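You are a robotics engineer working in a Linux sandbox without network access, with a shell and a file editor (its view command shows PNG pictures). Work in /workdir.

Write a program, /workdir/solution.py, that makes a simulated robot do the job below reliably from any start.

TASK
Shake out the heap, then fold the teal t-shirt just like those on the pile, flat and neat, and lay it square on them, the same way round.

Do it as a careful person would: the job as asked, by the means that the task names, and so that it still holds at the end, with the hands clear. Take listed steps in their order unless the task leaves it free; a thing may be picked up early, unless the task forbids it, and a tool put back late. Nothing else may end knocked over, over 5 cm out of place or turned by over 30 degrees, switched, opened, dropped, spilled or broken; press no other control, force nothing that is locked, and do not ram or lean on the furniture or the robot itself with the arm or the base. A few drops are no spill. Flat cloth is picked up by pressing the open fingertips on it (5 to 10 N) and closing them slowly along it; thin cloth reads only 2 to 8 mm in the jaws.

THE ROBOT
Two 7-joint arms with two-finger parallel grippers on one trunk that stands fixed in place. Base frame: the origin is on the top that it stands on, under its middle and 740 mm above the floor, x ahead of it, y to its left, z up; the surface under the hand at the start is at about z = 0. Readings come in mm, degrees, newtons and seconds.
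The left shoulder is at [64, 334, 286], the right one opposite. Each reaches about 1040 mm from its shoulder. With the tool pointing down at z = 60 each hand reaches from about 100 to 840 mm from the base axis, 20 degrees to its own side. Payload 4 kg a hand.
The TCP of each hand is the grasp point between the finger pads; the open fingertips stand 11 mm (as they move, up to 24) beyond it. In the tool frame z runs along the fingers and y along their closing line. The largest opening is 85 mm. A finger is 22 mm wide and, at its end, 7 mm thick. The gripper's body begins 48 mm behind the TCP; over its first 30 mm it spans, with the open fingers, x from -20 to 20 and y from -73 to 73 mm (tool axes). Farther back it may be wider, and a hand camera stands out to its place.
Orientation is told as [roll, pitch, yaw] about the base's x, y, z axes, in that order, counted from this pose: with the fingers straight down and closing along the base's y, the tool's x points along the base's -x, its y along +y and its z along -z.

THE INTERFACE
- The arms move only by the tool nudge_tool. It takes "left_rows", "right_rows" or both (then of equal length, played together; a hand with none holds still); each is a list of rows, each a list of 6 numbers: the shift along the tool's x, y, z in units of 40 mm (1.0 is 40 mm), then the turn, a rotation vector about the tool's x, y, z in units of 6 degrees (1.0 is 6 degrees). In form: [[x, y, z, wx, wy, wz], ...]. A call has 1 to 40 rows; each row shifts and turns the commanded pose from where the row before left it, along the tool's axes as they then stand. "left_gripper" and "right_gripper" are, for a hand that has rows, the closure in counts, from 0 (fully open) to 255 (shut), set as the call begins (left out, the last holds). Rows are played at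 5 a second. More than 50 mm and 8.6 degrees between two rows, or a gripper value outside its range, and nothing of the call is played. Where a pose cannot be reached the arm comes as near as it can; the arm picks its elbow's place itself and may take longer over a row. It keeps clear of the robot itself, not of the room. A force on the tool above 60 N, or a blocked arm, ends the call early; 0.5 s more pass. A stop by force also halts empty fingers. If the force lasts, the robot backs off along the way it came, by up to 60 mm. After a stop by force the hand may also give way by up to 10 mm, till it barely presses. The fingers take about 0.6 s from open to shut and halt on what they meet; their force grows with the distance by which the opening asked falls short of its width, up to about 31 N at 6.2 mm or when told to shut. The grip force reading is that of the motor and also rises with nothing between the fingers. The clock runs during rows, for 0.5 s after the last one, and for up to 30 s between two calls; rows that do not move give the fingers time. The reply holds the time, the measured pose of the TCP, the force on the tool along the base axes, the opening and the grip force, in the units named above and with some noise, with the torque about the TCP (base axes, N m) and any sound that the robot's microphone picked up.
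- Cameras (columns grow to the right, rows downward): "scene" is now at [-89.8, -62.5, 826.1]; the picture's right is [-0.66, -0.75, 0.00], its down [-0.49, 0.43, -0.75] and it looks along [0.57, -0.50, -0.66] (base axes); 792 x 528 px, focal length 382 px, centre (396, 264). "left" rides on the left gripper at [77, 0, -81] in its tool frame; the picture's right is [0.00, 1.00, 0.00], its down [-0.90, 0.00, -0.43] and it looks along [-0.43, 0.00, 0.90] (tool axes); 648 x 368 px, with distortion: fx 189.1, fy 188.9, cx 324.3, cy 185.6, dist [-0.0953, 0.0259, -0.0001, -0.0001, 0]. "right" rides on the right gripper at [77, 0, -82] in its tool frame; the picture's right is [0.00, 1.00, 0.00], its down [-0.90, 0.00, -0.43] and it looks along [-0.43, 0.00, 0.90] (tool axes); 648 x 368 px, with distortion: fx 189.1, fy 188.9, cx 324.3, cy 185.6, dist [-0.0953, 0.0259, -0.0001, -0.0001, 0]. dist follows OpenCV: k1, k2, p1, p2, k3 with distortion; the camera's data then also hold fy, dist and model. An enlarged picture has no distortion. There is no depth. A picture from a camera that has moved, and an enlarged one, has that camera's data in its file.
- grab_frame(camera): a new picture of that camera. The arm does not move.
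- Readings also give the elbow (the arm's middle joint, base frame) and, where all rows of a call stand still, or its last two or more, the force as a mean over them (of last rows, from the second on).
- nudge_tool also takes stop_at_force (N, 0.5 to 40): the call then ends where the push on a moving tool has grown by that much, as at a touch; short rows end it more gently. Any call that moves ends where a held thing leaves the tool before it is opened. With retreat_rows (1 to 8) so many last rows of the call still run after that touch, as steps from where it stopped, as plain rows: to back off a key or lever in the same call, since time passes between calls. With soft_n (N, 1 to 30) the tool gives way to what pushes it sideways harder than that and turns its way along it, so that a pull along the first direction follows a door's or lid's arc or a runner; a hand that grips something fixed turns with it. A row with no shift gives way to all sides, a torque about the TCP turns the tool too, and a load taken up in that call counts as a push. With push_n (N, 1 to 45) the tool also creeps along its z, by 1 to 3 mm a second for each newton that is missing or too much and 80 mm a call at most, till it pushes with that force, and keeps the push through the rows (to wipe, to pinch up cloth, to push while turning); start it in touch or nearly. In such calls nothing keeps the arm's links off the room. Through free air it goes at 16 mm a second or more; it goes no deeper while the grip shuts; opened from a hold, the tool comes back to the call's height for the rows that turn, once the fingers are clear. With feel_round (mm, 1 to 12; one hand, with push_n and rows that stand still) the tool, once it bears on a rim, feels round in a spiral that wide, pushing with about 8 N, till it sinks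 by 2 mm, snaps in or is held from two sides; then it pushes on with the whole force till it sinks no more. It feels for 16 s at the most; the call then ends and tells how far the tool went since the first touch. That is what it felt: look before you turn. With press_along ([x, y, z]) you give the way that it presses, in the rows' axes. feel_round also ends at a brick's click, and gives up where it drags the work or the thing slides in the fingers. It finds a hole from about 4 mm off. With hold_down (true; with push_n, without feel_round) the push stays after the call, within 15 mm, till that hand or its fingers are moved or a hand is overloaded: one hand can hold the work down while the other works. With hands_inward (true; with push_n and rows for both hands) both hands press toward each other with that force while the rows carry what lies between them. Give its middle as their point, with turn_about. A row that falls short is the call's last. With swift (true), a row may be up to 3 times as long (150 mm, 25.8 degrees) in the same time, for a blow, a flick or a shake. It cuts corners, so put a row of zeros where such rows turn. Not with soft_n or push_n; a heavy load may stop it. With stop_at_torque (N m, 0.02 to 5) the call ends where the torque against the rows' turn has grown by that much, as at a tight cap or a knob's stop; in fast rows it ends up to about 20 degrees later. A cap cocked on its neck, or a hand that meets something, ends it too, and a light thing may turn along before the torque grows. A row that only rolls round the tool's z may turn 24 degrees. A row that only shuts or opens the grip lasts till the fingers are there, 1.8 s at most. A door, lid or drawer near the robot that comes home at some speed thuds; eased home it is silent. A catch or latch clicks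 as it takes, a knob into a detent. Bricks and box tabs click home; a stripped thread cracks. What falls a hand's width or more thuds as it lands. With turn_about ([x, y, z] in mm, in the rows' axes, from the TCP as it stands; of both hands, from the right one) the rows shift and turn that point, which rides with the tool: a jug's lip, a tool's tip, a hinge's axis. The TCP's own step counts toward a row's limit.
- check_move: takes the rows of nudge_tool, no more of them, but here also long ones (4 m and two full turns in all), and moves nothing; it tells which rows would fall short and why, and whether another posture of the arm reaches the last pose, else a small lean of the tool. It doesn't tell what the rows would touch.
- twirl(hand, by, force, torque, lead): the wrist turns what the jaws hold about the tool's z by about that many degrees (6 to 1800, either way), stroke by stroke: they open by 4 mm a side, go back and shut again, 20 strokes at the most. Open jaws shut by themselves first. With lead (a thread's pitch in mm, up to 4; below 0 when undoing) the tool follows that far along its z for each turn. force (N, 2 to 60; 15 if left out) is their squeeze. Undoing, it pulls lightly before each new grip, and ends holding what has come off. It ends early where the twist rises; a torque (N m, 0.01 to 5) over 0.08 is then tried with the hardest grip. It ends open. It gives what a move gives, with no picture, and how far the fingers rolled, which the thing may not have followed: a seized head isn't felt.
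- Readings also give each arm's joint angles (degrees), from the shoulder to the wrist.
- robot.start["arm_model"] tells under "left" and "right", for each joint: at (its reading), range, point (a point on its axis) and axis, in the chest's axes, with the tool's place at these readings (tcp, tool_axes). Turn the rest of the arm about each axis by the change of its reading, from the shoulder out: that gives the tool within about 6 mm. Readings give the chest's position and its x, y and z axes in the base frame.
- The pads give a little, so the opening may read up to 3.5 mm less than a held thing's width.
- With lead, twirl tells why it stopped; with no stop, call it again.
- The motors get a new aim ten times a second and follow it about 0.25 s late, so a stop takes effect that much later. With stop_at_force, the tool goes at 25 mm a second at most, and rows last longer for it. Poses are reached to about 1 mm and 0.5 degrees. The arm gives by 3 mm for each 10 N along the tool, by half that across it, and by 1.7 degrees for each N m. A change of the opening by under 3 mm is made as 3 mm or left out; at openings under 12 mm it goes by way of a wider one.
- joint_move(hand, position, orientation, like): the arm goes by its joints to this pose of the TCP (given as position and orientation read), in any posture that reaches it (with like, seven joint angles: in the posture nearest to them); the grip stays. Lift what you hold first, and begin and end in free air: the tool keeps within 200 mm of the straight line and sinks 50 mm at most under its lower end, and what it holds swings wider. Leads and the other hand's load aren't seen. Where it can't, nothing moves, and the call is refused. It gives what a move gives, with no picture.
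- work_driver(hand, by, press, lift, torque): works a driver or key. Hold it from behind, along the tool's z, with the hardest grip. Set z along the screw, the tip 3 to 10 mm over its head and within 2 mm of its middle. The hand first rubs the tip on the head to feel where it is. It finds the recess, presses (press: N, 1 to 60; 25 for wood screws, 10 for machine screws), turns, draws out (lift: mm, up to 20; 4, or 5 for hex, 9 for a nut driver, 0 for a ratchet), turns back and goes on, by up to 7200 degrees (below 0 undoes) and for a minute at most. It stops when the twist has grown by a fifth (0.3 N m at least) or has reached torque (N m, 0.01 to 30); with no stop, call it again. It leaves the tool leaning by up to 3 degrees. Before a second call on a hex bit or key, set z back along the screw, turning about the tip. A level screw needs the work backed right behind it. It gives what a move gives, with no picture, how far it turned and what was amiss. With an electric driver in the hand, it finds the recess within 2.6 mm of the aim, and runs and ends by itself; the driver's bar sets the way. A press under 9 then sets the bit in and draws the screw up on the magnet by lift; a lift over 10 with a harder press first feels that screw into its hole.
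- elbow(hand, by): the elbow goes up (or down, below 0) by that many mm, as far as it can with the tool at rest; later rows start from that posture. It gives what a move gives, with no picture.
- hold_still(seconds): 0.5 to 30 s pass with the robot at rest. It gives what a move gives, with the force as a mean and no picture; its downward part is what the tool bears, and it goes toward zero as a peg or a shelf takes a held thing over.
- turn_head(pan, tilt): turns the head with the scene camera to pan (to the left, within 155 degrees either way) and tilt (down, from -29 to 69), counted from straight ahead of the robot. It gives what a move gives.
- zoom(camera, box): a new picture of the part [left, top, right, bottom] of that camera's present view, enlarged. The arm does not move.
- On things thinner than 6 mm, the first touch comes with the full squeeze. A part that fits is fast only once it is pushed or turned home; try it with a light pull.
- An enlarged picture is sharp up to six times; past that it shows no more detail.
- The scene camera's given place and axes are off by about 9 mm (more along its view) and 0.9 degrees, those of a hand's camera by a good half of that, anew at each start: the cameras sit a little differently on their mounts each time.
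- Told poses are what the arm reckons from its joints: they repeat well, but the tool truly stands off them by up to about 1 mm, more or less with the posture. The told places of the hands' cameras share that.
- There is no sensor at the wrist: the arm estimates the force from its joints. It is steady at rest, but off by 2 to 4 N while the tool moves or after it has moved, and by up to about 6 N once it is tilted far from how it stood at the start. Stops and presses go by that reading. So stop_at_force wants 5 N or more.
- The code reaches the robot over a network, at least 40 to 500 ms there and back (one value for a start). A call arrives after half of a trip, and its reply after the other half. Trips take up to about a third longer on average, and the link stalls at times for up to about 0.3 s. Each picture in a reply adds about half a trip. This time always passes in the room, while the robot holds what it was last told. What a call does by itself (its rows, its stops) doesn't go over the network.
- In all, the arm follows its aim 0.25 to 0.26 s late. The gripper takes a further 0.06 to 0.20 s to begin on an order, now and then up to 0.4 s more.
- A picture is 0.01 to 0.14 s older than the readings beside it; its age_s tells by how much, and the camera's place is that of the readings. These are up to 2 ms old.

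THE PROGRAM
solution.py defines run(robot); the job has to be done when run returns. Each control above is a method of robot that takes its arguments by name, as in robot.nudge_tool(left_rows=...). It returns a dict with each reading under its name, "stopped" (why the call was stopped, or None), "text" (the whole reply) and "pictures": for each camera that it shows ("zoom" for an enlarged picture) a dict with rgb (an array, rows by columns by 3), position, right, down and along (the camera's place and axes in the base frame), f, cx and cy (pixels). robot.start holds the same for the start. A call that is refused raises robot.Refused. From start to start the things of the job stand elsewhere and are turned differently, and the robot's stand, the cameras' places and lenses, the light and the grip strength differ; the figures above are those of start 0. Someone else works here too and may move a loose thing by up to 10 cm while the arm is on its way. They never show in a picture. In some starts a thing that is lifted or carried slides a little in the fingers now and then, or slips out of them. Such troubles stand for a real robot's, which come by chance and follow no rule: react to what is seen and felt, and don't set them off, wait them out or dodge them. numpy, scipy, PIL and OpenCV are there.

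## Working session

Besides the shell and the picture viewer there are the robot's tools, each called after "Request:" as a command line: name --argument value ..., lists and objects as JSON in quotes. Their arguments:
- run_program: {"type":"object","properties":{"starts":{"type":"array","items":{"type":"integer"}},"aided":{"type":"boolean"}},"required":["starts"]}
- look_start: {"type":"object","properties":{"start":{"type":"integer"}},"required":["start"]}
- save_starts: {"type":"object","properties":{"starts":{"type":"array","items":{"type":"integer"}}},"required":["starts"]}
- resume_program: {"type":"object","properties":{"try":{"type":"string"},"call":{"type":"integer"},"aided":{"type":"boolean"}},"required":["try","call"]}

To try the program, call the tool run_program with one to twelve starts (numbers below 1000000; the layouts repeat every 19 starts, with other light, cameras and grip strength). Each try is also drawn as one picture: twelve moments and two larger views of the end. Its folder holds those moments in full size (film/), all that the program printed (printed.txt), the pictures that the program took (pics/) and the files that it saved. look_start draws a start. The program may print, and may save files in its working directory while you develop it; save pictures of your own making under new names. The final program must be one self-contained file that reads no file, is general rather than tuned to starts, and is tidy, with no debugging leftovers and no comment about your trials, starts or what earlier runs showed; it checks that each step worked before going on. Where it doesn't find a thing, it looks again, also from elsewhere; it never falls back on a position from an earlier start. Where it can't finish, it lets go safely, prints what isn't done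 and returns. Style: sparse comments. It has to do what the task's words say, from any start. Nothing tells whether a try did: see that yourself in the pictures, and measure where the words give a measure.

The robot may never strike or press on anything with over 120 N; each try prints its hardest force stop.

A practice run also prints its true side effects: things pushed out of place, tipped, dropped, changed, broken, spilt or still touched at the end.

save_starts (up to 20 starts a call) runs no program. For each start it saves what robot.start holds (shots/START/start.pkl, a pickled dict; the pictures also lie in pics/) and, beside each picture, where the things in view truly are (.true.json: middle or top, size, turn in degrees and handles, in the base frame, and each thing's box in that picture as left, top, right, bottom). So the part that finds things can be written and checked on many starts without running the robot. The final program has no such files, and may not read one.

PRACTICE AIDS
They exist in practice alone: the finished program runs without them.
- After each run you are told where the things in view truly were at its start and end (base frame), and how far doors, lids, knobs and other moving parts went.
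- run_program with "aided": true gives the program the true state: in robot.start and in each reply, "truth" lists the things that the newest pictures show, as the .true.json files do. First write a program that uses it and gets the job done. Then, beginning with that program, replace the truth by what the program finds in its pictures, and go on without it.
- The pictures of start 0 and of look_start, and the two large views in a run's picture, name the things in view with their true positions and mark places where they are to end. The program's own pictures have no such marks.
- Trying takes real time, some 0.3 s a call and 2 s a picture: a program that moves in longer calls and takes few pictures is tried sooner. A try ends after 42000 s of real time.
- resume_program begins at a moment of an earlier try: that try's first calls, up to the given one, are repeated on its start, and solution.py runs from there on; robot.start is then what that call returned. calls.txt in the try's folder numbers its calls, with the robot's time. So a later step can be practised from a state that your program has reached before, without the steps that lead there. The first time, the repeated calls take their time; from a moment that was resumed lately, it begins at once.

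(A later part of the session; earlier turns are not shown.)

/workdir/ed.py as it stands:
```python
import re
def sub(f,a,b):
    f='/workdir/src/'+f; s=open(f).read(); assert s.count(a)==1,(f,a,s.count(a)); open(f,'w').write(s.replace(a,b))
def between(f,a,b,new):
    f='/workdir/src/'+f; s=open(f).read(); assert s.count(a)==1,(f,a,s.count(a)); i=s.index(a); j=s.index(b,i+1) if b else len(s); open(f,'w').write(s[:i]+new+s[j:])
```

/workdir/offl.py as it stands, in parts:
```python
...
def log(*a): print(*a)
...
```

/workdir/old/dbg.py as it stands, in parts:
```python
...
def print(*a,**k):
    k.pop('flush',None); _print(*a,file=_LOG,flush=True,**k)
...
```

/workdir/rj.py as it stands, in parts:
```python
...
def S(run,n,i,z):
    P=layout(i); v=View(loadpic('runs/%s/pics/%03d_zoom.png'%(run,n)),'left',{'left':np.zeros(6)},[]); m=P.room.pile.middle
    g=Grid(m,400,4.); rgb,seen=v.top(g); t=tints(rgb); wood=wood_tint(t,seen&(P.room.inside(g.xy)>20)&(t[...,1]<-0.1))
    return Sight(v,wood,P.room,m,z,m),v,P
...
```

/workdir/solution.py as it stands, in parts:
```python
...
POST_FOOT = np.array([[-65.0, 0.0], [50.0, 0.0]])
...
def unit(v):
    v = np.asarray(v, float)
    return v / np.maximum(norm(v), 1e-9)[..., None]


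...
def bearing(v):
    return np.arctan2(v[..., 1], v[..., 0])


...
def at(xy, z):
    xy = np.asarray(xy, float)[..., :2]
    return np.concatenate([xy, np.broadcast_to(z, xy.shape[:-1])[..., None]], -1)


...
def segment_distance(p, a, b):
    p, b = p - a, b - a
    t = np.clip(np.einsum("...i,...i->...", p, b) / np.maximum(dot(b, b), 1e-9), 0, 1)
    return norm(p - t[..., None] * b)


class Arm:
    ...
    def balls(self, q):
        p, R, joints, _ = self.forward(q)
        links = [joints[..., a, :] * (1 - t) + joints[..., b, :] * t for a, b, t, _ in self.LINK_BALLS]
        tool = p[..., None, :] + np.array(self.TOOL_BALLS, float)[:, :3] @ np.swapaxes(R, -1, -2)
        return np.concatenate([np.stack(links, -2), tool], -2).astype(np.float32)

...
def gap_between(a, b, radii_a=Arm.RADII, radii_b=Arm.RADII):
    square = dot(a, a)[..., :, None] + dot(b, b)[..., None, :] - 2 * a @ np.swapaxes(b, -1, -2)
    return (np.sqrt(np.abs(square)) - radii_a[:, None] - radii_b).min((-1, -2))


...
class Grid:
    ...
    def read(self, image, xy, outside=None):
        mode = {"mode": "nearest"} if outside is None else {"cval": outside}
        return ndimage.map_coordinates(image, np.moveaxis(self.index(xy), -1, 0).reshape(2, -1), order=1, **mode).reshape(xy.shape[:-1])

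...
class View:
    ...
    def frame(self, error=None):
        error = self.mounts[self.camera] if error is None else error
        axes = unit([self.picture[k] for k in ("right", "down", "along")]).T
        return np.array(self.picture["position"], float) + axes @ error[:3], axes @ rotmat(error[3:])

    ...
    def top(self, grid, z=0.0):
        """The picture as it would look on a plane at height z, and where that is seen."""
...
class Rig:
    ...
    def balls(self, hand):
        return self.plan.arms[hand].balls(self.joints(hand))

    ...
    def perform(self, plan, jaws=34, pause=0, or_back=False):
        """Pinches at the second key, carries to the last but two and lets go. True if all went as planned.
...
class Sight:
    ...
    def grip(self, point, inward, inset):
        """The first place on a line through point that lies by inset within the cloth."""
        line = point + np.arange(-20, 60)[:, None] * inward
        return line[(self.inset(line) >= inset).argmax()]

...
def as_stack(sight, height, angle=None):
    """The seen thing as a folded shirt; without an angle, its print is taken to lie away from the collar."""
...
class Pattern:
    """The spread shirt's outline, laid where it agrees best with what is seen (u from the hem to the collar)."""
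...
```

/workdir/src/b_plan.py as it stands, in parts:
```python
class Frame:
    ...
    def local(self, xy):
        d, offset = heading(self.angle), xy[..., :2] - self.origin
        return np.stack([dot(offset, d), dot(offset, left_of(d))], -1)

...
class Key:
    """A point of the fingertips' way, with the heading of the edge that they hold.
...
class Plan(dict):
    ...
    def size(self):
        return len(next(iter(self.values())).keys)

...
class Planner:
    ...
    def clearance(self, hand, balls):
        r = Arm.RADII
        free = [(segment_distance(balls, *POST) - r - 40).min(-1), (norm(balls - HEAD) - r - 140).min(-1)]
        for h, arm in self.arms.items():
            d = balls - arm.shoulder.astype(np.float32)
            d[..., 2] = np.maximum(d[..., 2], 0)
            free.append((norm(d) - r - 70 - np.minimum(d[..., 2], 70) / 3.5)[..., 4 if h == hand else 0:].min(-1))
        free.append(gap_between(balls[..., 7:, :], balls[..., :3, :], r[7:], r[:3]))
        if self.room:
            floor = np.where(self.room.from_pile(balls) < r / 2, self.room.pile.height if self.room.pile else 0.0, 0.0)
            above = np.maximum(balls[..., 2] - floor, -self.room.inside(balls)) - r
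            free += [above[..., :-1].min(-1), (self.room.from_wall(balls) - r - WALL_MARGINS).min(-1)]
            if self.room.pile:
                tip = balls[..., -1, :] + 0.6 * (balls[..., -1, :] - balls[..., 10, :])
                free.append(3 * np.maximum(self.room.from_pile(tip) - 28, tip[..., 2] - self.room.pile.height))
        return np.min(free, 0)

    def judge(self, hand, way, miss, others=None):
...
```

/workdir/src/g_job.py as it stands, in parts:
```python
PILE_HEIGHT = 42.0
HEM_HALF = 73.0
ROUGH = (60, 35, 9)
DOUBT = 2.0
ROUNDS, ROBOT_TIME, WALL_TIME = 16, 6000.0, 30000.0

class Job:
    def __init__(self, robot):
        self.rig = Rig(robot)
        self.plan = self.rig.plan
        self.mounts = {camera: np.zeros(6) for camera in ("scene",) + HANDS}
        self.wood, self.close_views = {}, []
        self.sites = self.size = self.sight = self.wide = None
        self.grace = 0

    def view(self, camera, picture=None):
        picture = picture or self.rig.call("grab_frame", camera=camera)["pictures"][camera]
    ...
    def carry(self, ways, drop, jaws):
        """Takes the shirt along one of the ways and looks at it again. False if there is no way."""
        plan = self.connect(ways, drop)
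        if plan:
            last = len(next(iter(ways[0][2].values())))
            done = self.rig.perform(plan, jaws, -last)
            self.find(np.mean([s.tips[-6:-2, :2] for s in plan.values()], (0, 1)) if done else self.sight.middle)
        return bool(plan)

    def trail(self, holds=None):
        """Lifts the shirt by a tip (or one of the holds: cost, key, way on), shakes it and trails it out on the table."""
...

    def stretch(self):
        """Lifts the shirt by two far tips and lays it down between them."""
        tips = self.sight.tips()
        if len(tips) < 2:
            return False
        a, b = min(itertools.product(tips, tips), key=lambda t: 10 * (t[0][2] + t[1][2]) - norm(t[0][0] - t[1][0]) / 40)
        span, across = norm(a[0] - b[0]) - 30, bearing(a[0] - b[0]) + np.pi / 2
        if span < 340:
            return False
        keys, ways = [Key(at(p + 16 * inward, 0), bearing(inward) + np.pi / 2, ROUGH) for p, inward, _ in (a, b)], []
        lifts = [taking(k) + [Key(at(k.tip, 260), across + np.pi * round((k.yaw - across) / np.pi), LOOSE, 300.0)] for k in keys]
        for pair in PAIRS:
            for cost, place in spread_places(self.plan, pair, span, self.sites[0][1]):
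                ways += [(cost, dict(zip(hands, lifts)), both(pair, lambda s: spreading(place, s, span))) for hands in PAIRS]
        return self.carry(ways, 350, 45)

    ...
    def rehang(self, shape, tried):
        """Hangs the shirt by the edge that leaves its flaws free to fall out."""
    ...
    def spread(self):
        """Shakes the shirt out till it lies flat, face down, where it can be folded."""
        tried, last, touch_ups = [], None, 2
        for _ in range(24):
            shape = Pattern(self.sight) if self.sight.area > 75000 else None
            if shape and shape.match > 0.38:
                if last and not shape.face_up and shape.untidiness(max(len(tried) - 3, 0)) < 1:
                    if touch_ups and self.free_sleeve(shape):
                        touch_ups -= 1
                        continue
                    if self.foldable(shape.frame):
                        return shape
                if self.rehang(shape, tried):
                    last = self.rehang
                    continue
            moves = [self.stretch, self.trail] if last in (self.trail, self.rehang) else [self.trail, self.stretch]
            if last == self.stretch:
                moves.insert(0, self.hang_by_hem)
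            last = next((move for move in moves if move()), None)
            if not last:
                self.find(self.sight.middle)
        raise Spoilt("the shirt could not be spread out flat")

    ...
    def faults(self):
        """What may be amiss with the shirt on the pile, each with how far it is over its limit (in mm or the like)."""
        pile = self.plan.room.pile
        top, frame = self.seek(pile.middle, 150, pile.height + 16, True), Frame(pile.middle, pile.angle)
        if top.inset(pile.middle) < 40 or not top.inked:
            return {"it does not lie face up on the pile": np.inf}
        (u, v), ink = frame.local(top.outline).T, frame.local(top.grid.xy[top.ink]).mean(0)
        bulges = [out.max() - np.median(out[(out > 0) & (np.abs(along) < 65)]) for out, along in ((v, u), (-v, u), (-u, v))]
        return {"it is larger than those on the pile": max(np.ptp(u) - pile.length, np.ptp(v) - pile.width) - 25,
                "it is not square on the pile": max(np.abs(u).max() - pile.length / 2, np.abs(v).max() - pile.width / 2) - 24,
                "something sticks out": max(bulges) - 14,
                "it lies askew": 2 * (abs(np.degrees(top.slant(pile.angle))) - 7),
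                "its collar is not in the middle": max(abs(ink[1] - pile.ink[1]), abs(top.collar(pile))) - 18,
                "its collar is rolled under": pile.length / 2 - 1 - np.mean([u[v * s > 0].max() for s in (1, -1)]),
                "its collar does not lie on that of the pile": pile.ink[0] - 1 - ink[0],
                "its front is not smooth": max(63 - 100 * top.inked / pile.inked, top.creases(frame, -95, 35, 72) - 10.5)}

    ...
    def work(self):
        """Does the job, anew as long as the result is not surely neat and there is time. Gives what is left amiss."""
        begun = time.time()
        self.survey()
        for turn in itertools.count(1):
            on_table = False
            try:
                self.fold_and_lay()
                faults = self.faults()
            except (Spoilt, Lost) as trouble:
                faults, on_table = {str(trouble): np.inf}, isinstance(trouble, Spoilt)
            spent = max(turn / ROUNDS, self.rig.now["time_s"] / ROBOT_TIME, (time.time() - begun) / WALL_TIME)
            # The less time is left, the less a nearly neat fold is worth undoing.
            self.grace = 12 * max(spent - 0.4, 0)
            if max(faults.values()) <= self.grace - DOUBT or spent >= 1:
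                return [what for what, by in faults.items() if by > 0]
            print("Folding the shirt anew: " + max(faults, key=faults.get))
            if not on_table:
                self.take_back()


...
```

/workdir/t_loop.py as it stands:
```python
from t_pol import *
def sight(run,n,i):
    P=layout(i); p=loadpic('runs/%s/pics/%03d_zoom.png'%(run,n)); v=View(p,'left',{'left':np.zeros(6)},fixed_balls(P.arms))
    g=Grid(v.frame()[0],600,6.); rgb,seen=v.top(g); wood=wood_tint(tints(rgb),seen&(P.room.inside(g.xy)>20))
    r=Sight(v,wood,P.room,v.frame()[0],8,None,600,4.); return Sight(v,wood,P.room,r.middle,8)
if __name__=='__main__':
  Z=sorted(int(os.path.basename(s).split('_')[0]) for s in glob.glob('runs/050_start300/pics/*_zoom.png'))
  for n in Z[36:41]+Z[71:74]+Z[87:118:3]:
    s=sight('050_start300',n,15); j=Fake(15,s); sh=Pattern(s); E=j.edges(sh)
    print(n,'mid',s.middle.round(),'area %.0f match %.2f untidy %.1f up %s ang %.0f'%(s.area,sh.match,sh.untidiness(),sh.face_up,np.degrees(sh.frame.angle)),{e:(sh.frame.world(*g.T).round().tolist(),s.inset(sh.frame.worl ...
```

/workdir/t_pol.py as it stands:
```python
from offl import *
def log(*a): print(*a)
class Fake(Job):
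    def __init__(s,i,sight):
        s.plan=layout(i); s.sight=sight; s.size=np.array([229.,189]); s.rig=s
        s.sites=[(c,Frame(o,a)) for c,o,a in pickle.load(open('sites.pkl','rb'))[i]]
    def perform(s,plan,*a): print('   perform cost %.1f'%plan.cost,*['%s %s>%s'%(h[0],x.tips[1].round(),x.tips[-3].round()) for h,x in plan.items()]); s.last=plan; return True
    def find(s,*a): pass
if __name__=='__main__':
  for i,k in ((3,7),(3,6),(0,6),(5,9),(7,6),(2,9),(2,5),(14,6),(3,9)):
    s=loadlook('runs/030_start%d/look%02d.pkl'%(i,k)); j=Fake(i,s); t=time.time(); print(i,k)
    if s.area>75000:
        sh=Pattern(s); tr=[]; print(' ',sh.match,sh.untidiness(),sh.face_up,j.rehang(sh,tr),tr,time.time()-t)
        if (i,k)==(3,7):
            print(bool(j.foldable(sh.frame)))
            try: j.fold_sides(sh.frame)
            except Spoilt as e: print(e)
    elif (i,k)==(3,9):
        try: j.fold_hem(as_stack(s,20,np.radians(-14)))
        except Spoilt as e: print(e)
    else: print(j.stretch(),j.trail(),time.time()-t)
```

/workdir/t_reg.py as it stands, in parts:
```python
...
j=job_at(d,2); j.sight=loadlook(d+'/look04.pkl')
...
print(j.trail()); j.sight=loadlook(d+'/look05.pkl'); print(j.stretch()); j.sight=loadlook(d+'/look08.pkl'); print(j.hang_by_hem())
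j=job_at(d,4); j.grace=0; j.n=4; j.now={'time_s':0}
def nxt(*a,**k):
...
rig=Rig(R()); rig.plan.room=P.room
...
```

```bash
cd /workdir; cp old/final_candidate2.py solution.py; python3 - <<'EOF'
import glob,collections
H=collections.Counter()
for f in sorted(glob.glob('runs/04[48]_*/log.txt')):
    n=0; on=True
    for l in open(f):
        w=l.split()
        if len(w)<3: continue
        if w[1]=='done' and on: n+=1
        if w[1]=='pattern' and float(w[3])>0.5:
            if n: H[n]+=1
            n=0
        if w[1:3]==['>','fold_sides']: on=False
        if w[1]=='FAULTS': on=True; n=-1 if ('it' in l[:20] or 'some' in l[:20]) else 0
print(sorted(H.items()))
EOF
python3 - <<'EOF'
from ed import *
sub('b_plan.py','''        free.append(gap_between(balls[..., 7:, :], balls[..., :3, :], r[7:], r[:3]))
''','''        tip = balls[..., -1, :] + 0.6 * (balls[..., -1, :] - balls[..., 10, :])
        free += [gap_between(balls[..., 7:, :], balls[..., :3, :], r[7:], r[:3]),
                 3 * np.maximum(segment_distance(tip[..., :2], *POST_FOOT) - 56, tip[..., 2] - 60)]
''')
sub('b_plan.py','''            if self.room.pile:
                tip = balls[..., -1, :] + 0.6 * (balls[..., -1, :] - balls[..., 10, :])
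''','''            if self.room.pile:
''')
G='g_job.py'
sub(G,'''HEM_HALF = 73.0
''','''HEM_HALF = 73.0
COLLAR_TO_PRINT = 101.0
TOO_WIDE = "it is wider than those on the pile"
''')
sub(G,'''        self.grace = 0

''','''        self.grace = self.mishaps = 0

''')
sub(G,'''            done = self.rig.perform(plan, jaws, -last)
''','''            done = self.rig.perform(plan, jaws, -last)
            self.mishaps = 0 if done else self.mishaps + 1
''')
sub(G,'''    def stretch(self):
''','''    def shake_anew(self):
        """Trails the shirt by a chance place of its edge, to get it out of a shape that keeps coming back."""
        points = self.plan.rng.choice(self.sight.outline, 3)
        return self.trail([(0, Key(at(self.sight.grip(point, inward, 16), 0), bearing(inward) + np.pi / 2, ROUGH), 34 * inward)
                           for point, inward in zip(points, unit(self.sight.middle - points))])

    def stretch(self):
''')
sub(G,'''        tried, last, touch_ups = [], None, 2
        for _ in range(24):
            shape = Pattern(self.sight) if self.sight.area > 75000 else None
''','''        tried, last, touch_ups, shapeless = [], None, 2, 0
        for _ in range(24):
            shape = Pattern(self.sight) if self.sight.area > 75000 else None
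            shapeless = 0 if shape and shape.match > 0.5 else shapeless + 1
            if (shapeless > 8 or self.mishaps > 2) and self.shake_anew():
                last, shapeless = self.trail, 0
                continue
''')
sub(G,'''        (u, v), ink = frame.local(top.outline).T, frame.local(top.grid.xy[top.ink]).mean(0)
''','''        (u, v), printed = frame.local(top.outline).T, frame.local(top.grid.xy[top.ink])
        ink, collar_end = printed.mean(0), np.mean([u[v * s > 0].max() for s in (1, -1)])
''')
sub(G,'''        return {"it is larger than those on the pile": max(np.ptp(u) - pile.length, np.ptp(v) - pile.width) - 25,
''','''        return {TOO_WIDE: np.ptp(v) - pile.width - 25,
                "it is longer than those on the pile": np.ptp(u) - pile.length - 25,
''')
sub(G,'''pile.length / 2 - 1 - np.mean([u[v * s > 0].max() for s in (1, -1)]),''','''min(pile.length / 2 - 1, np.percentile(printed[:, 0], 99) + COLLAR_TO_PRINT - 7) - collar_end,''')
sub(G,'''            if not on_table:
''','''            if faults.get(TOO_WIDE, -np.inf) > -DOUBT:
                self.size[1] = max(self.size[1] - 4, self.plan.room.pile.width - 2)
            if not on_table:
''')
EOF
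grep -c '.\{141,\}' src/g_job.py src/b_plan.py; cat > t_new.py <<'EOF'
from t_loop import *
exec(open('rj.py').read().split('ims=[]')[0])
for n in (530,543,1275,1572):
    s=sight('050_start300',n,15); j=Fake(15,s); j.mishaps=0; tr=[]
    print(n,'rehang',j.rehang(Pattern(s),tr),tr); print('  anew',j.shake_anew(),j.shake_anew())
s=sight('050_start300',1275,15); j=Fake(15,s); j.mishaps=0; seq=[]
for nm in ('trail','stretch','hang'): setattr(j,nm,(lambda nm:lambda *a:seq.append(nm+'*'*(nm=='trail' and bool(a))) or True)(nm))
try: j.spread()
except Spoilt as e: print(seq,e)
for k,a,b in ((302,216,236),(302,454,473),(302,777,796),(302,1003,1024),(302,1271,1290),(304,167,186),(304,1968,1986),(300,436,457),(300,1786,1806)):
    s,_,P=S('050_start%d'%k,a,k,42); j=Fake(k%19,s); j.plan.room.pile=as_stack(s,42); j.seek=lambda *x:S('050_start%d'%k,b,k,58)[0]
    print(k,b,{w:round(float(v),1) for w,v in j.faults().items() if v>-DOUBT})
EOF
OMP_NUM_THREADS=1 python3 t_new.py | cut -c1-330; sed -i 's/j.grace=0;/j.grace=j.mishaps=0;/' t_reg.py; OMP_NUM_THREADS=1 python3 t_reg.py 2>&1 | tail -9 | cut -c1-120; OMP_NUM_THREADS=1 python3 t_sites.py | cut -c1-100
```

```text
[(1, 143), (2, 30), (3, 7), (4, 3), (5, 2), (6, 2), (8, 2), (13, 1), (39, 1)]
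src/g_job.py:0
src/b_plan.py:0
   perform cost 0.2 r [ 406. -294.   -1.]>[ 308. -302.    8.] l [375. -58.  -1.]>[ 538. -227.    8.]
530 rehang True [('hem', np.False_)]
   perform cost 0.2 l [ 318. -311.    0.]>[  41. -153.   15.]
   perform cost 0.2 r [270. -81.   0.]>[158.  80.  15.]
  anew True True
   perform cost 0.2 r [ 407. -295.   -1.]>[ 308. -302.    8.] l [375. -57.  -1.]>[ 539. -226.    8.]
543 rehang True [('hem', np.False_)]
   perform cost 0.4 l [ 130. -180.    0.]>[467. -31.  15.]
   perform cost 0.3 l [  35. -133.    0.]>[ 476. -148.   15.]
  anew True True
   perform cost 0.4 l [192. 130.  -1.]>[190. 127.   8.] r [ 111. -149.   -1.]>[  90. -148.    8.]
1275 rehang True [('hem', np.False_)]
   perform cost 0.2 l [469. -51.   0.]>[  31. -150.   15.]
   perform cost 0.2 r [472. -23.   0.]>[ 71. 144.  15.]
  anew True True
   perform cost 0.4 l [176. 136.  -1.]>[184. 121.   8.] r [  80. -127.   -1.]>[  82. -143.    8.]
1572 rehang True [('hem', np.False_)]
   perform cost 0.3 l [213. 129.   0.]>[465. -14.  15.]
   perform cost 0.3 r [415. -93.   0.]>[472. -86.  15.]
  anew True True
['hang', 'hang', 'hang', 'hang', 'hang', 'hang', 'hang', 'hang', 'trail*', 'hang', 'hang', 'hang', 'hang', 'hang', 'hang', 'hang', 'hang', 'trail*', 'hang', 'hang', 'hang', 'hang', 'hang', 'hang'] the shirt could not be spread out flat
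302 236 {'its collar does not lie on that of the pile': -0.3}
302 473 {}
302 796 {'its collar does not lie on that of the pile': 1.7}
302 1024 {'its collar does not lie on that of the pile': 3.2}
302 1290 {}
304 186 {'it is wider than those on the pile': 4.6, 'it is not square on the pile': 3.8}
304 1986 {'something sticks out': 1.3}
300 457 {}
300 1806 {}
[]
{'it is wider than those on the pile': -22.422, 'it is longer than those on the pile': -6.734, 'it is not square on the 
  perform ['-3.469645']
{'scene': '0.000000', 'left': '0.000000', 'right': '0.000000'}
0.423200 2.195236
-3.416220
2.195236
nudge {'left_rows': '3.099963'}
890.812674
0 pile [420.  12.] 249 | n5 [(3.9, 542, -354, 14, 'h-r'), (5.0, 485, -374, 185, 'h--'), (5.0, 519, -
1 pile [207. -36.] 224 | n5 [(8.0, 415, -272, 28, 'h-r'), (9.6, 356, -358, -2, 'h-r'), (10.5, 384, -
2 pile [339. 342.] -171 | n5 [(1.2, 342, -15, -7, 'hlr'), (2.4, 315, -90, -33, 'hlr'), (2.7, 309, -7
3 pile [345. 291.] -147 | n5 [(1.9, 329, -84, -13, 'hlr'), (2.8, 340, -110, 111, 'hlr'), (2.9, 317, 
4 pile [392. -25.] 149 | n4 [(7.1, 354, 365, 1, 'hl-'), (8.3, 360, 356, 179, 'hlr'), (11.1, 346, 526
5 pile [-177.  236.] -95 | n5 [(8.4, -414, -117, 164, 'hl-'), (9.9, -355, -128, 189, 'hl-'), (10.1, 
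6 pile [246.   3.] 214 | n5 [(2.7, 437, -277, 15, 'h-r'), (3.6, 521, -322, 38, 'h--'), (4.6, 467, -3
7 pile [364. 169.] 216 | n5 [(1.6, 498, -144, 18, 'hlr'), (3.7, 464, -183, -4, 'hlr'), (3.8, 395, -2
8 pile [-174.  194.] -111 | n3 [(9.6, 285, 108, 105, 'hlr'), (10.4, 292, -11, 0, 'hlr'), (11.5, 260,
9 pile [366. -37.] 150 | n2 [(7.2, 348, 355, 0, 'hl-'), (9.5, 354, 351, -180, 'hlr')]  30s
10 pile [213. 218.] -119 | n5 [(2.4, 441, -61, 40, 'hlr'), (2.7, 446, -78, 150, 'hlr'), (3.0, 442, -
11 pile [255. -22.] 204 | n5 [(3.4, 445, -296, 8, 'h-r'), (6.4, 498, -270, 34, 'h-r'), (8.3, 501, -3
12 pile [ 371. -113.] 158 | n5 [(6.9, 357, 351, 0, 'hl-'), (9.4, 331, 246, 34, 'hlr'), (9.4, 356, 35
13 pile [395.  -2.] 221 | n5 [(2.9, 549, -315, 22, 'h-r'), (5.5, 653, -243, 35, 'h-r'), (5.7, 591, -
14 pile [-181.  188.] -82 | n5 [(8.5, -398, -161, -187, 'hl-'), (8.8, -414, -138, 151, 'hl-'), (10.8
15 pile [377. 285.] 169 | n5 [(1.6, 316, -71, -19, 'hlr'), (3.2, 301, -122, -42, 'hlr'), (3.2, 328, 
16 pile [-179.  235.] -80 | n3 [(8.1, -420, -116, 163, 'hl-'), (8.9, -397, -126, 186, 'hl-'), (9.4, 
17 pile [-186.  212.] -88 | n4 [(7.8, -413, -117, 164, 'hl-'), (8.7, -358, -136, 189, 'hl-'), (10.1,
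18 pile [362. 158.] 179 | n5 [(4.1, 326, -173, -19, 'hlr'), (5.8, 332, -194, 98, 'hlr'), (5.8, 317, 
```

```bash
cd /workdir; python3 - <<'EOF'
from ed import *
sub('g_job.py','shapeless > 8','shapeless > 6')
sub('g_job.py','pile.ink[0] - 1 - ink[0]','pile.ink[0] - 6 - ink[0]')
EOF
cat > t_work.py <<'EOF'
from t_pol import *
j=Fake(0,None); j.grace=j.mishaps=0; j.now={'time_s':0}; j.survey=j.fold_and_lay=lambda:None; j.size=np.array([207.,183]); j.take_back=lambda:print(' back',j.size)
F=iter([{TOO_WIDE:4,'x':-9},{TOO_WIDE:-9,'x':3},{'y':np.inf},{TOO_WIDE:4},{TOO_WIDE:4},{TOO_WIDE:4},{TOO_WIDE:-5}]); j.faults=lambda:next(F); print(j.work())
EOF
OMP_NUM_THREADS=1 python3 t_work.py | paste -s | cut -c1-600; OMP_NUM_THREADS=1 python3 t_reg.py 2>&1 | tail -9 | head -3 | cut -c1-80
cat src/[a-y]_*.py > solution.py; python3 -m py_compile solution.py && cp solution.py old/final_candidate3.py; diff old/final_candidate2.py solution.py | grep '^>'; md5sum solution.py
```

```text
Folding the shirt anew: it is wider than those on the pile	 back [207. 179.]	Folding the shirt anew: x	 back [207. 179.]	Folding the shirt anew: y	 back [207. 179.]	Folding the shirt anew: it is wider than those on the pile	 back [207. 175.]	Folding the shirt anew: it is wider than those on the pile	 back [207. 173.]	Folding the shirt anew: it is wider than those on the pile	 back [207. 173.]	[]
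[]
{'it is wider than those on the pile': -22.422, 'it is longer than those on the 
  perform ['-3.469645']
>         tip = balls[..., -1, :] + 0.6 * (balls[..., -1, :] - balls[..., 10, :])
>         free += [gap_between(balls[..., 7:, :], balls[..., :3, :], r[7:], r[:3]),
>                  3 * np.maximum(segment_distance(tip[..., :2], *POST_FOOT) - 56, tip[..., 2] - 60)]
> COLLAR_TO_PRINT = 101.0
> TOO_WIDE = "it is wider than those on the pile"
>         self.grace = self.mishaps = 0
>             self.mishaps = 0 if done else self.mishaps + 1
>     def shake_anew(self):
>         """Trails the shirt by a chance place of its edge, to get it out of a shape that keeps coming back."""
>         points = self.plan.rng.choice(self.sight.outline, 3)
>         return self.trail([(0, Key(at(self.sight.grip(point, inward, 16), 0), bearing(inward) + np.pi / 2, ROUGH), 34 * inward)
>                            for point, inward in zip(points, unit(self.sight.middle - points))])
> 
>         tried, last, touch_ups, shapeless = [], None, 2, 0
>             shapeless = 0 if shape and shape.match > 0.5 else shapeless + 1
>             if (shapeless > 6 or self.mishaps > 2) and self.shake_anew():
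>                 last, shapeless = self.trail, 0
>                 continue
>         (u, v), printed = frame.local(top.outline).T, frame.local(top.grid.xy[top.ink])
>         ink, collar_end = printed.mean(0), np.mean([u[v * s > 0].max() for s in (1, -1)])
>         return {TOO_WIDE: np.ptp(v) - pile.width - 25,
>                 "it is longer than those on the pile": np.ptp(u) - pile.length - 25,
>                 "its collar is rolled under": min(pile.length / 2 - 1, np.percentile(printed[:, 0], 99) + COLLAR_TO_PRINT - 7) - collar_end,
>                 "its collar does not lie on that of the pile": pile.ink[0] - 6 - ink[0],
>             if faults.get(TOO_WIDE, -np.inf) > -DOUBT:
>                 self.size[1] = max(self.size[1] - 4, self.plan.room.pile.width - 2)
221edea0eeb2dbb843aad293c600ad49  solution.py
```

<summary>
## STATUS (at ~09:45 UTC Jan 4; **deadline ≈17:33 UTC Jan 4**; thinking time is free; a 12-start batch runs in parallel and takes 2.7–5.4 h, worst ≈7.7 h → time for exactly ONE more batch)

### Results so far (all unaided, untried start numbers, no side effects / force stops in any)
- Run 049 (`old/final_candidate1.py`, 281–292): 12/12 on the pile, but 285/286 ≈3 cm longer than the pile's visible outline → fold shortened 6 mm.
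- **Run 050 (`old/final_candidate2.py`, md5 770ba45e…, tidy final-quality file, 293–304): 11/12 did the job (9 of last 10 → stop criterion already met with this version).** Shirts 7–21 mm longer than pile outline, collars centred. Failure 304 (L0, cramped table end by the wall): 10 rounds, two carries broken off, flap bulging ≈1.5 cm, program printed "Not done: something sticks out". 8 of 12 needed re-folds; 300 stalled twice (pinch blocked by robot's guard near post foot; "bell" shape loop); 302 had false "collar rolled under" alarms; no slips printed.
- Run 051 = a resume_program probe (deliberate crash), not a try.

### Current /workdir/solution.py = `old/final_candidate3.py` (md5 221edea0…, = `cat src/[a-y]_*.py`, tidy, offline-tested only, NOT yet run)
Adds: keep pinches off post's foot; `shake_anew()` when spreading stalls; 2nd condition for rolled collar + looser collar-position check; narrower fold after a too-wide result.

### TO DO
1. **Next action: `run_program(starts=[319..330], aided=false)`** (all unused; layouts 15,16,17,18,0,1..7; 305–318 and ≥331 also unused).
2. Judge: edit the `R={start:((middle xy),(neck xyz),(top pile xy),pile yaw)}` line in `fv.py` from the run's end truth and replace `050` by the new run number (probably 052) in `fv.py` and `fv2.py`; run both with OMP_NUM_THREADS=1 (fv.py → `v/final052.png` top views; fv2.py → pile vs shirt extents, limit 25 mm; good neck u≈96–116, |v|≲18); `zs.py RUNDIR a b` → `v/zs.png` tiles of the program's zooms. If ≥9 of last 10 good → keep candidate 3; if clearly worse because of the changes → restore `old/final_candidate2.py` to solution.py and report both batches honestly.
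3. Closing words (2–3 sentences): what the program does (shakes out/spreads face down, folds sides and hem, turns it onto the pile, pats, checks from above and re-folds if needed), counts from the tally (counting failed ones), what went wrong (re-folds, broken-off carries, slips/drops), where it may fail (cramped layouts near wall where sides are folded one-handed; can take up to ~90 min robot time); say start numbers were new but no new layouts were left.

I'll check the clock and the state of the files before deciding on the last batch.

```bash
cd /workdir && md5sum solution.py old/final_candidate*.py && wc -l solution.py && ls -d */ | head -30 && ls runs 2>/dev/null | tail -20; nproc; uptime
```

```text
221edea0eeb2dbb843aad293c600ad49  solution.py
3423da6711912fce7206b400e8f65daa  old/final_candidate1.py
770ba45ecd6ce9fe344cedf93d5ae7ec  old/final_candidate2.py
221edea0eeb2dbb843aad293c600ad49  old/final_candidate3.py
1959 solution.py
__pycache__/
old/
pics/
runs/
shots/
src/
start0/
v/
049_start286
049_start287
049_start288
049_start289
049_start290
049_start291
049_start292
050_start293
050_start294
050_start295
050_start296
050_start297
050_start298
050_start299
050_start300
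050_start301
050_start302
050_start303
050_start304
051_start300
2
 09:43:42 up 22:26,  0 users,  load average: 0.33, 0.75, 0.41
```

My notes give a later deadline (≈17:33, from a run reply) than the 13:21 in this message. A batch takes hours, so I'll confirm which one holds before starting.

```bash
cd /workdir && ls runs/051_start300 && cat runs/051_start300/printed.txt | tail -8; wc -l runs/051_start300/calls.txt; head -3 runs/051_start300/calls.txt; grep -rIl -i "minutes" runs/05* 2>/dev/null | head; ls -la --time-style=full-iso runs/051_start300 | head; ls -lad --time-style=full-iso runs/050_*
```

```text
calls.txt
film
film.png
pics
printed.txt
solution.py
Traceback (most recent call last):
  File "solution.py", line 1960, in run
    raise SystemError('probe only')
SystemError: probe only
52 runs/051_start300/calls.txt
1 1.9 s turn_head
2 2.2 s grab_frame
3 3.9 s hold_still
total 1592
drwxr-xr-x   4 agent agent    4096 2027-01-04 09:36:48.208349309 +0000 .
drwxr-xr-x 209 agent agent   12288 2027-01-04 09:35:30.772352786 +0000 ..
-rw-r--r--   1 agent agent    1088 1970-01-01 00:00:00.000000000 +0000 calls.txt
drwxr-xr-x   2 agent agent    4096 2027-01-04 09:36:48.204349309 +0000 film
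-rw-r--r--   1 agent agent 1491276 1970-01-01 00:00:00.000000000 +0000 film.png
drwxr-xr-x   2 agent agent    4096 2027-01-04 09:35:32.860352693 +0000 pics
-rw-r--r--   1 agent agent    2096 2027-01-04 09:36:42.588349561 +0000 printed.txt
-rw-r--r--   1 agent agent  100729 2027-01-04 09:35:30.775025722 +0000 solution.py
drwxr-xr-x 4 agent agent 4096 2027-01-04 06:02:43.804926137 +0000 runs/050_start293
drwxr-xr-x 4 agent agent 4096 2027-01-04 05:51:14.480957093 +0000 runs/050_start294
drwxr-xr-x 4 agent agent 4096 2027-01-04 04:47:36.741128544 +0000 runs/050_start295
drwxr-xr-x 4 agent agent 4096 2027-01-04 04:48:21.221126546 +0000 runs/050_start296
drwxr-xr-x 4 agent agent 4096 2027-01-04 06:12:57.440898579 +0000 runs/050_start297
drwxr-xr-x 4 agent agent 4096 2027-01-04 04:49:15.893124091 +0000 runs/050_start298
drwxr-xr-x 4 agent agent 4096 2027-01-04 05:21:22.693037561 +0000 runs/050_start299
drwxr-xr-x 4 agent agent 4096 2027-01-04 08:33:43.524519275 +0000 runs/050_start300
drwxr-xr-x 4 agent agent 4096 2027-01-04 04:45:48.173133419 +0000 runs/050_start301
drwxr-xr-x 4 agent agent 4096 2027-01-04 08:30:08.860528915 +0000 runs/050_start302
drwxr-xr-x 4 agent agent 4096 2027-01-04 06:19:32.960880816 +0000 runs/050_start303
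drwxr-xr-x 4 agent agent 4096 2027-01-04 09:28:00.180373022 +0000 runs/050_start304
```

Request:
save_starts --starts '[0]'

```text
shots/0: start.pkl, pics/000_scene.true.json, pics/000_right.true.json, pics/000_left.true.json
```

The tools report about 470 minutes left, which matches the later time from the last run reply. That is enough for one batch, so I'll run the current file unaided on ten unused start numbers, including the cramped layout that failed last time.

Request:
run_program --starts '[321,322,323,324,325,326,327,328,329,330]' --aided false

```text
start 321: the program ran to its end; ended at 1343 s after 472 calls; force stops 0; side effects: none; picture: runs/053_start321/film.png
truly, at the start (base frame, mm): teal t-shirt middle [315.0, -63.0, 32.0], its own corners (two of the hem, then the upper outer ends) [[293.0, 14.0, 1.0], [316.0, -56.0, 1.0], [227.0, -130.0, 1.0], [378.0, 6.0, 1.0]], the middle of its top edge [308.0, -150.0, 5.0], 20% lying open
truly, at the end (base frame, mm): teal t-shirt middle [-187.0, 239.0, 56.0], its own corners (two of the hem, then the upper outer ends) [[-138.0, 139.0, 48.0], [-219.0, 140.0, 52.0], [-145.0, 235.0, 60.0], [-227.0, 220.0, 50.0]], the middle of its top edge [-185.0, 122.0, 44.0], 26% lying open
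Folding the shirt anew: a side did not fold straight
Folding the shirt anew: its collar is not in the middle
The shirt lies folded on the pile.

start 322: the program ran to its end; ended at 388 s after 149 calls; force stops 0; side effects: none; picture: runs/053_start322/film.png
truly, at the start (base frame, mm): teal t-shirt middle [267.0, -311.0, 32.0], its own corners (two of the hem, then the upper outer ends) [[339.0, -278.0, 1.0], [274.0, -311.0, 1.0], [187.0, -233.0, 1.0], [344.0, -364.0, 1.0]], the middle of its top edge [180.0, -316.0, 5.0], 21% lying open; folded teal t-shirt middle [362.0, 158.0, 31.0], turned 89.0 degrees; folded teal t-shirt middle [352.0, 157.0, 10.0], turned 86.0 degrees
truly, at the end (base frame, mm): teal t-shirt middle [372.0, 157.0, 55.0], its own corners (two of the hem, then the upper outer ends) [[279.0, 125.0, 48.0], [267.0, 189.0, 51.0], [338.0, 110.0, 64.0], [332.0, 201.0, 51.0]], the middle of its top edge [267.0, 156.0, 44.0], 25% lying open; folded teal t-shirt middle [362.0, 158.0, 31.0], turned 89.0 degrees; folded teal t-shirt middle [352.0, 157.0, 10.0], turned 86.0 degrees
The shirt lies folded on the pile.

start 323: the program ran to its end; ended at 1047 s after 368 calls; force stops 0; side effects: none; picture: runs/053_start323/film.png
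truly, at the start (base frame, mm): teal t-shirt middle [622.0, -431.0, 32.0], its own corners (two of the hem, then the upper outer ends) [[694.0, -396.0, 1.0], [629.0, -430.0, 1.0], [540.0, -356.0, 1.0], [701.0, -481.0, 1.0]], the middle of its top edge [535.0, -439.0, 5.0], 20% lying open; folded teal t-shirt middle [420.0, 12.0, 31.0], turned 159.0 degrees; folded teal t-shirt middle [420.0, 2.0, 10.0], turned 157.0 degrees
truly, at the end (base frame, mm): teal t-shirt middle [425.0, 19.0, 57.0], its own corners (two of the hem, then the upper outer ends) [[454.0, -91.0, 44.0], [374.0, -76.0, 50.0], [446.0, -30.0, 68.0], [386.0, 37.0, 59.0]], the middle of its top edge [373.0, -87.0, 48.0], 27% lying open; folded teal t-shirt middle [420.0, 12.0, 31.0], turned 159.0 degrees; folded teal t-shirt middle [420.0, 2.0, 10.0], turned 157.0 degrees
Folding the shirt anew: its collar is not in the middle
A carry had to be broken off.
The shirt lies folded on the pile.

start 324: the program ran to its end; ended at 1675 s after 627 calls; force stops 0; side effects: none; picture: runs/053_start324/film.png
truly, at the start (base frame, mm): teal t-shirt middle [365.0, -442.0, 32.0], its own corners (two of the hem, then the upper outer ends) [[415.0, -381.0, 1.0], [371.0, -439.0, 1.0], [259.0, -408.0, 1.0], [457.0, -455.0, 1.0]], the middle of its top edge [289.0, -486.0, 5.0], 20% lying open; folded teal t-shirt middle [207.0, -36.0, 31.0], turned 134.0 degrees; folded teal t-shirt middle [201.0, -44.0, 10.0], turned 131.0 degrees
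truly, at the end (base frame, mm): teal t-shirt middle [209.0, -27.0, 55.0], its own corners (two of the hem, then the upper outer ends) [[144.0, -98.0, 51.0], [145.0, -79.0, 52.0], [171.0, -12.0, 60.0], [165.0, -22.0, 55.0]], the middle of its top edge [134.0, -115.0, 47.0], 28% lying open; folded teal t-shirt middle [207.0, -36.0, 31.0], turned 134.0 degrees; folded teal t-shirt middle [201.0, -44.0, 10.0], turned 131.0 degrees
Folding the shirt anew: the shirt did not fold up neatly
Folding the shirt anew: a side did not fold straight
Folding the shirt anew: a side did not fold straight
Folding the shirt anew: the shirt did not fold up neatly
The shirt lies folded on the pile.

start 325: the program ran to its end; ended at 408 s after 162 calls; force stops 0; side effects: none; picture: runs/053_start325/film.png
truly, at the start (base frame, mm): teal t-shirt middle [146.0, -190.0, 32.0], its own corners (two of the hem, then the upper outer ends) [[225.0, -204.0, 1.0], [152.0, -194.0, 1.0], [124.0, -82.0, 1.0], [181.0, -278.0, 1.0]], the middle of its top edge [71.0, -146.0, 5.0], 20% lying open
truly, at the end (base frame, mm): teal t-shirt middle [348.0, 343.0, 56.0], its own corners (two of the hem, then the upper outer ends) [[267.0, 298.0, 68.0], [264.0, 330.0, 60.0], [313.0, 331.0, 60.0], [322.0, 352.0, 57.0]], the middle of its top edge [244.0, 341.0, 43.0], 26% lying open; folded teal t-shirt middle [339.0, 342.0, 31.0], turned 99.0 degrees; folded teal t-shirt middle [328.0, 331.0, 10.0], turned 96.0 degrees
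The shirt lies folded on the pile.

start 326: the program ran to its end; ended at 459 s after 192 calls; force stops 0; side effects: none; picture: runs/053_start326/film.png
truly, at the start (base frame, mm): teal t-shirt middle [219.0, -258.0, 32.0], its own corners (two of the hem, then the upper outer ends) [[291.0, -223.0, 1.0], [226.0, -258.0, 1.0], [137.0, -183.0, 1.0], [298.0, -308.0, 1.0]], the middle of its top edge [132.0, -266.0, 5.0], 20% lying open
truly, at the end (base frame, mm): teal t-shirt middle [348.0, 297.0, 55.0], its own corners (two of the hem, then the upper outer ends) [[272.0, 239.0, 46.0], [249.0, 258.0, 46.0], [329.0, 255.0, 55.0], [294.0, 296.0, 62.0]], the middle of its top edge [253.0, 240.0, 43.0], 26% lying open; folded teal t-shirt middle [345.0, 291.0, 31.0], turned 123.0 degrees; folded teal t-shirt middle [340.0, 286.0, 10.0], turned 121.0 degrees
The shirt lies folded on the pile.

start 327: the program ran to its end; ended at 1946 s after 693 calls; force stops 0; side effects: none; picture: runs/053_start327/film.png
truly, at the start (base frame, mm): teal t-shirt middle [133.0, -587.0, 32.0], its own corners (two of the hem, then the upper outer ends) [[211.0, -570.0, 1.0], [140.0, -588.0, 1.0], [72.0, -494.0, 1.0], [197.0, -655.0, 1.0]], the middle of its top edge [47.0, -574.0, 5.0], 21% lying open; folded teal t-shirt middle [392.0, -25.0, 31.0], turned 59.0 degrees; folded teal t-shirt middle [384.0, -28.0, 10.0], turned 56.0 degrees
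truly, at the end (base frame, mm): teal t-shirt middle [399.0, -36.0, 56.0], its own corners (two of the hem, then the upper outer ends) [[309.0, -39.0, 60.0], [351.0, 61.0, 45.0], [385.0, 12.0, 59.0], [343.0, -33.0, 63.0]], the middle of its top edge [309.0, 37.0, 48.0], 27% lying open; folded teal t-shirt middle [392.0, -25.0, 31.0], turned 59.0 degrees; folded teal t-shirt middle [384.0, -28.0, 10.0], turned 56.0 degrees
Folding the shirt anew: the shirt did not fold up neatly
A carry had to be broken off.
Folding the shirt anew: the shirt did not fold up neatly
Folding the shirt anew: the shirt did not fold up neatly
The shirt lies folded on the pile.

start 328: the program ran to its end; ended at 616 s after 217 calls; force stops 0; side effects: none; picture: runs/053_start328/film.png
truly, at the start (base frame, mm): teal t-shirt middle [196.0, -38.0, 32.0], its own corners (two of the hem, then the upper outer ends) [[188.0, 41.0, 1.0], [198.0, -31.0, 1.0], [96.0, -88.0, 1.0], [271.0, 18.0, 1.0]], the middle of its top edge [173.0, -122.0, 5.0], 21% lying open
truly, at the end (base frame, mm): teal t-shirt middle [-174.0, 233.0, 56.0], its own corners (two of the hem, then the upper outer ends) [[-142.0, 142.0, 47.0], [-242.0, 154.0, 49.0], [-159.0, 176.0, 67.0], [-157.0, 226.0, 51.0]], the middle of its top edge [-188.0, 120.0, 41.0], 28% lying open; folded teal t-shirt middle [-177.0, 236.0, 31.0], turned 175.0 degrees; folded teal t-shirt middle [-179.0, 226.0, 10.0], turned 172.0 degrees
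The shirt lies folded on the pile.

start 329: the program ran to its end; ended at 454 s after 170 calls; force stops 0; side effects: none; picture: runs/053_start329/film.png
truly, at the start (base frame, mm): teal t-shirt middle [523.0, -578.0, 32.0], its own corners (two of the hem, then the upper outer ends) [[561.0, -508.0, 1.0], [528.0, -573.0, 1.0], [413.0, -563.0, 1.0], [616.0, -573.0, 1.0]], the middle of its top edge [456.0, -634.0, 5.0], 20% lying open; folded teal t-shirt middle [246.0, 3.0, 31.0], turned 124.0 degrees; folded teal t-shirt middle [238.0, -2.0, 10.0], turned 122.0 degrees
truly, at the end (base frame, mm): teal t-shirt middle [259.0, 7.0, 56.0], its own corners (two of the hem, then the upper outer ends) [[202.0, -84.0, 43.0], [170.0, -40.0, 49.0], [252.0, -56.0, 67.0], [195.0, 33.0, 53.0]], the middle of its top edge [166.0, -52.0, 43.0], 25% lying open; folded teal t-shirt middle [246.0, 3.0, 31.0], turned 124.0 degrees; folded teal t-shirt middle [238.0, -2.0, 10.0], turned 122.0 degrees
The shirt lies folded on the pile.

start 330: the program ran to its end; ended at 1541 s after 604 calls; force stops 0; side effects: none; picture: runs/053_start330/film.png
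truly, at the start (base frame, mm): teal t-shirt middle [531.0, -340.0, 32.0], its own corners (two of the hem, then the upper outer ends) [[598.0, -297.0, 1.0], [538.0, -339.0, 1.0], [441.0, -275.0, 1.0], [616.0, -381.0, 1.0]], the middle of its top edge [446.0, -359.0, 5.0], 21% lying open; folded teal t-shirt middle [364.0, 169.0, 31.0], turned 126.0 degrees; folded teal t-shirt middle [355.0, 164.0, 10.0], turned 123.0 degrees
truly, at the end (base frame, mm): teal t-shirt middle [371.0, 169.0, 55.0], its own corners (two of the hem, then the upper outer ends) [[333.0, 97.0, 47.0], [265.0, 138.0, 55.0], [369.0, 108.0, 71.0], [303.0, 165.0, 52.0]], the middle of its top edge [282.0, 114.0, 43.0], 27% lying open; folded teal t-shirt middle [364.0, 169.0, 31.0], turned 126.0 degrees; folded teal t-shirt middle [355.0, 164.0, 10.0], turned 123.0 degrees
Folding the shirt anew: it lies askew
Folding the shirt anew: it lies askew
Folding the shirt anew: its front is not smooth
The shirt lies folded on the pile.
```

All ten report success, but that is only the program's own check. I'll measure them against the true end positions and the pictures.

```bash
cd /workdir && cat fv.py && echo ------- && cat fv2.py && echo ------ && cat zs.py && ls runs/053_start321 runs/053_start321/film && ls runs | grep -E '^05[1-3]'
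```

```text
from offl import *
R={293:((-167,206),(-211,94,43),(-174,194),159),294:((373,-42),(276,15,43),(366,-37),60),295:((215,229),(164,127,48),(213,219),151),296:((260,-21),(157,-59,48),(255,-22),114),297:((379,-118),(272,-68,43),(371,-114),68),298:((401,0),(311,-65,43),(395,-2),131),299:((-180,194),(-177,82,43),(-181,188),-172),300:((392,282),(281,307,45),(377,285),79),301:((-191,238),(-174,123,49),(-192,225),-167),302:((-183,239),(-182,125,44),(-185,222),-179),303:((368,155),(261,162,43),(362,158),89),304:((433,29),(382,-81,43),(420,12),159)}
ims=[]
for k,(m,n,p,a) in R.items():
    F=Frame(p,np.radians(a+90)); f=sorted(glob.glob('runs/050_start%d/pics/*_zoom.png'%k),key=lambda s:int(os.path.basename(s).split('_')[0]))[-1]
    v=View(loadpic(f),'left',{'left':np.zeros(6)},[])
    uu,vv=np.mgrid[170:-170:-0.85,170:-170:-0.85]
    uv=v.project(at(F.world(uu,vv),52)).astype('f4'); rgb=cv2.remap(v.rgb,uv[...,0],uv[...,1],cv2.INTER_LINEAR)
    t=tints(rgb); teal=(t[...,0]>0.2)&(t[...,1]>0.2)&(rgb.sum(-1)>20)
    mask=ndimage.binary_fill_holes(cv2.morphologyEx(teal.astype('u1'),cv2.MORPH_OPEN,disc(3)))
    lab,_=ndimage.label(mask); mask=lab==lab[200,200]
    im=np.ascontiguousarray(np.clip(rgb*min(2.5,105/np.median(rgb[mask].mean(-1))),0,255).astype('u1')[...,::-1])
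    cv2.putText(im,str(k),(4,18),0,0.6,(0,255,255),2); ims.append(im)
    print(k,os.path.basename(f),'L %.0f W %.0f'%(np.ptp(uu[mask]),np.ptp(vv[mask])),'middle',F.local(np.array(m,float)).round(),'neck',F.local(np.array(n,float)).round(),n[2])
tile(ims,4,'v/final050.png')
-------
from offl import *
import re,sys
exec([l for l in open('fv.py') if l.startswith('R=')][0])
def num(s): return int(os.path.basename(s).split('_')[0])
def outline(f,F,z):
    v=View(loadpic(f),'left',{'left':np.zeros(6)},[])
    uu,vv=np.mgrid[170:-170:-0.5,170:-170:-0.5]
    uv=v.project(at(F.world(uu,vv),z(uu))).astype('f4'); rgb=cv2.remap(v.rgb,uv[...,0],uv[...,1],cv2.INTER_LINEAR)
    d=cv2.GaussianBlur(rgb[...,2]-rgb[...,0],(0,0),1.5); ok=rgb.sum(-1)>20
    inner=np.median(d[(abs(uu)<95)&(abs(vv)<75)]); outer=np.median(d[ok&(abs(vv)>120)])
    mask=ndimage.binary_fill_holes((d>(inner+outer)/2)&ok); mask=cv2.morphologyEx(mask.astype('u1'),cv2.MORPH_OPEN,disc(2))
    lab,_=ndimage.label(mask); mask=lab==lab[340,340]
    return uu[mask],vv[mask],v.frame()[0]
for k,(m,n,p,a) in R.items():
    F=Frame(p,np.radians(a+90)); Z=sorted(glob.glob('runs/050_start%d/pics/*_zoom.png'%k),key=num)
    u0,v0,e0=outline(Z[-2],F,lambda u:38+0*u); u,v,e=outline(Z[-1],F,lambda u:50-u*5/115)
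    print(k,'pile L %.0f W %.0f u %.0f %.0f v %.0f %.0f'%(np.ptp(u0),np.ptp(v0),u0.min(),u0.max(),v0.min(),v0.max()),'| shirt L %.0f W %.0f u %.0f %.0f v %.0f %.0f'%(np.ptp(u),np.ptp(v),u.min(),u.max(),v.min(),v.max()),'eye z',e0[2].round(),e[2].round())
------
import glob,os,sys,cv2,numpy as np
Z=sorted(glob.glob(sys.argv[1]+'/pics/*_zoom.png'),key=lambda s:int(os.path.basename(s).split('_')[0])); print(len(Z))
Z=Z[int(sys.argv[2]):int(sys.argv[3])]; ims=[]
for f in Z:
    im=cv2.imread(f); s=148/max(im.shape[:2]); im=cv2.resize(im,None,fx=s,fy=s,interpolation=cv2.INTER_AREA); c=np.zeros((90,150,3),'u1'); c[:im.shape[0],:im.shape[1]]=np.clip(im*1.4,0,255)
    cv2.putText(c,os.path.basename(f).split('_')[0],(2,12),0,0.4,(0,255,255),1); ims.append(c)
while len(ims)%11: ims.append(ims[0]*0)
cv2.imwrite('v/zs.png',np.vstack([np.hstack(ims[i:i+11]) for i in range(0,len(ims),11)]))
runs/053_start321:
calls.txt
film
film.png
pics
printed.txt
solution.py

runs/053_start321/film:
00_0s.png
01_26s.png
02_91s.png
03_145s.png
04_209s.png
05_296s.png
06_424s.png
07_611s.png
08_845s.png
09_995s.png
10_1175s.png
11_1343s.png
051_start300
053_start321
053_start322
053_start323
053_start324
053_start325
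053_start326
053_start327
053_start328
053_start329
053_start330
```

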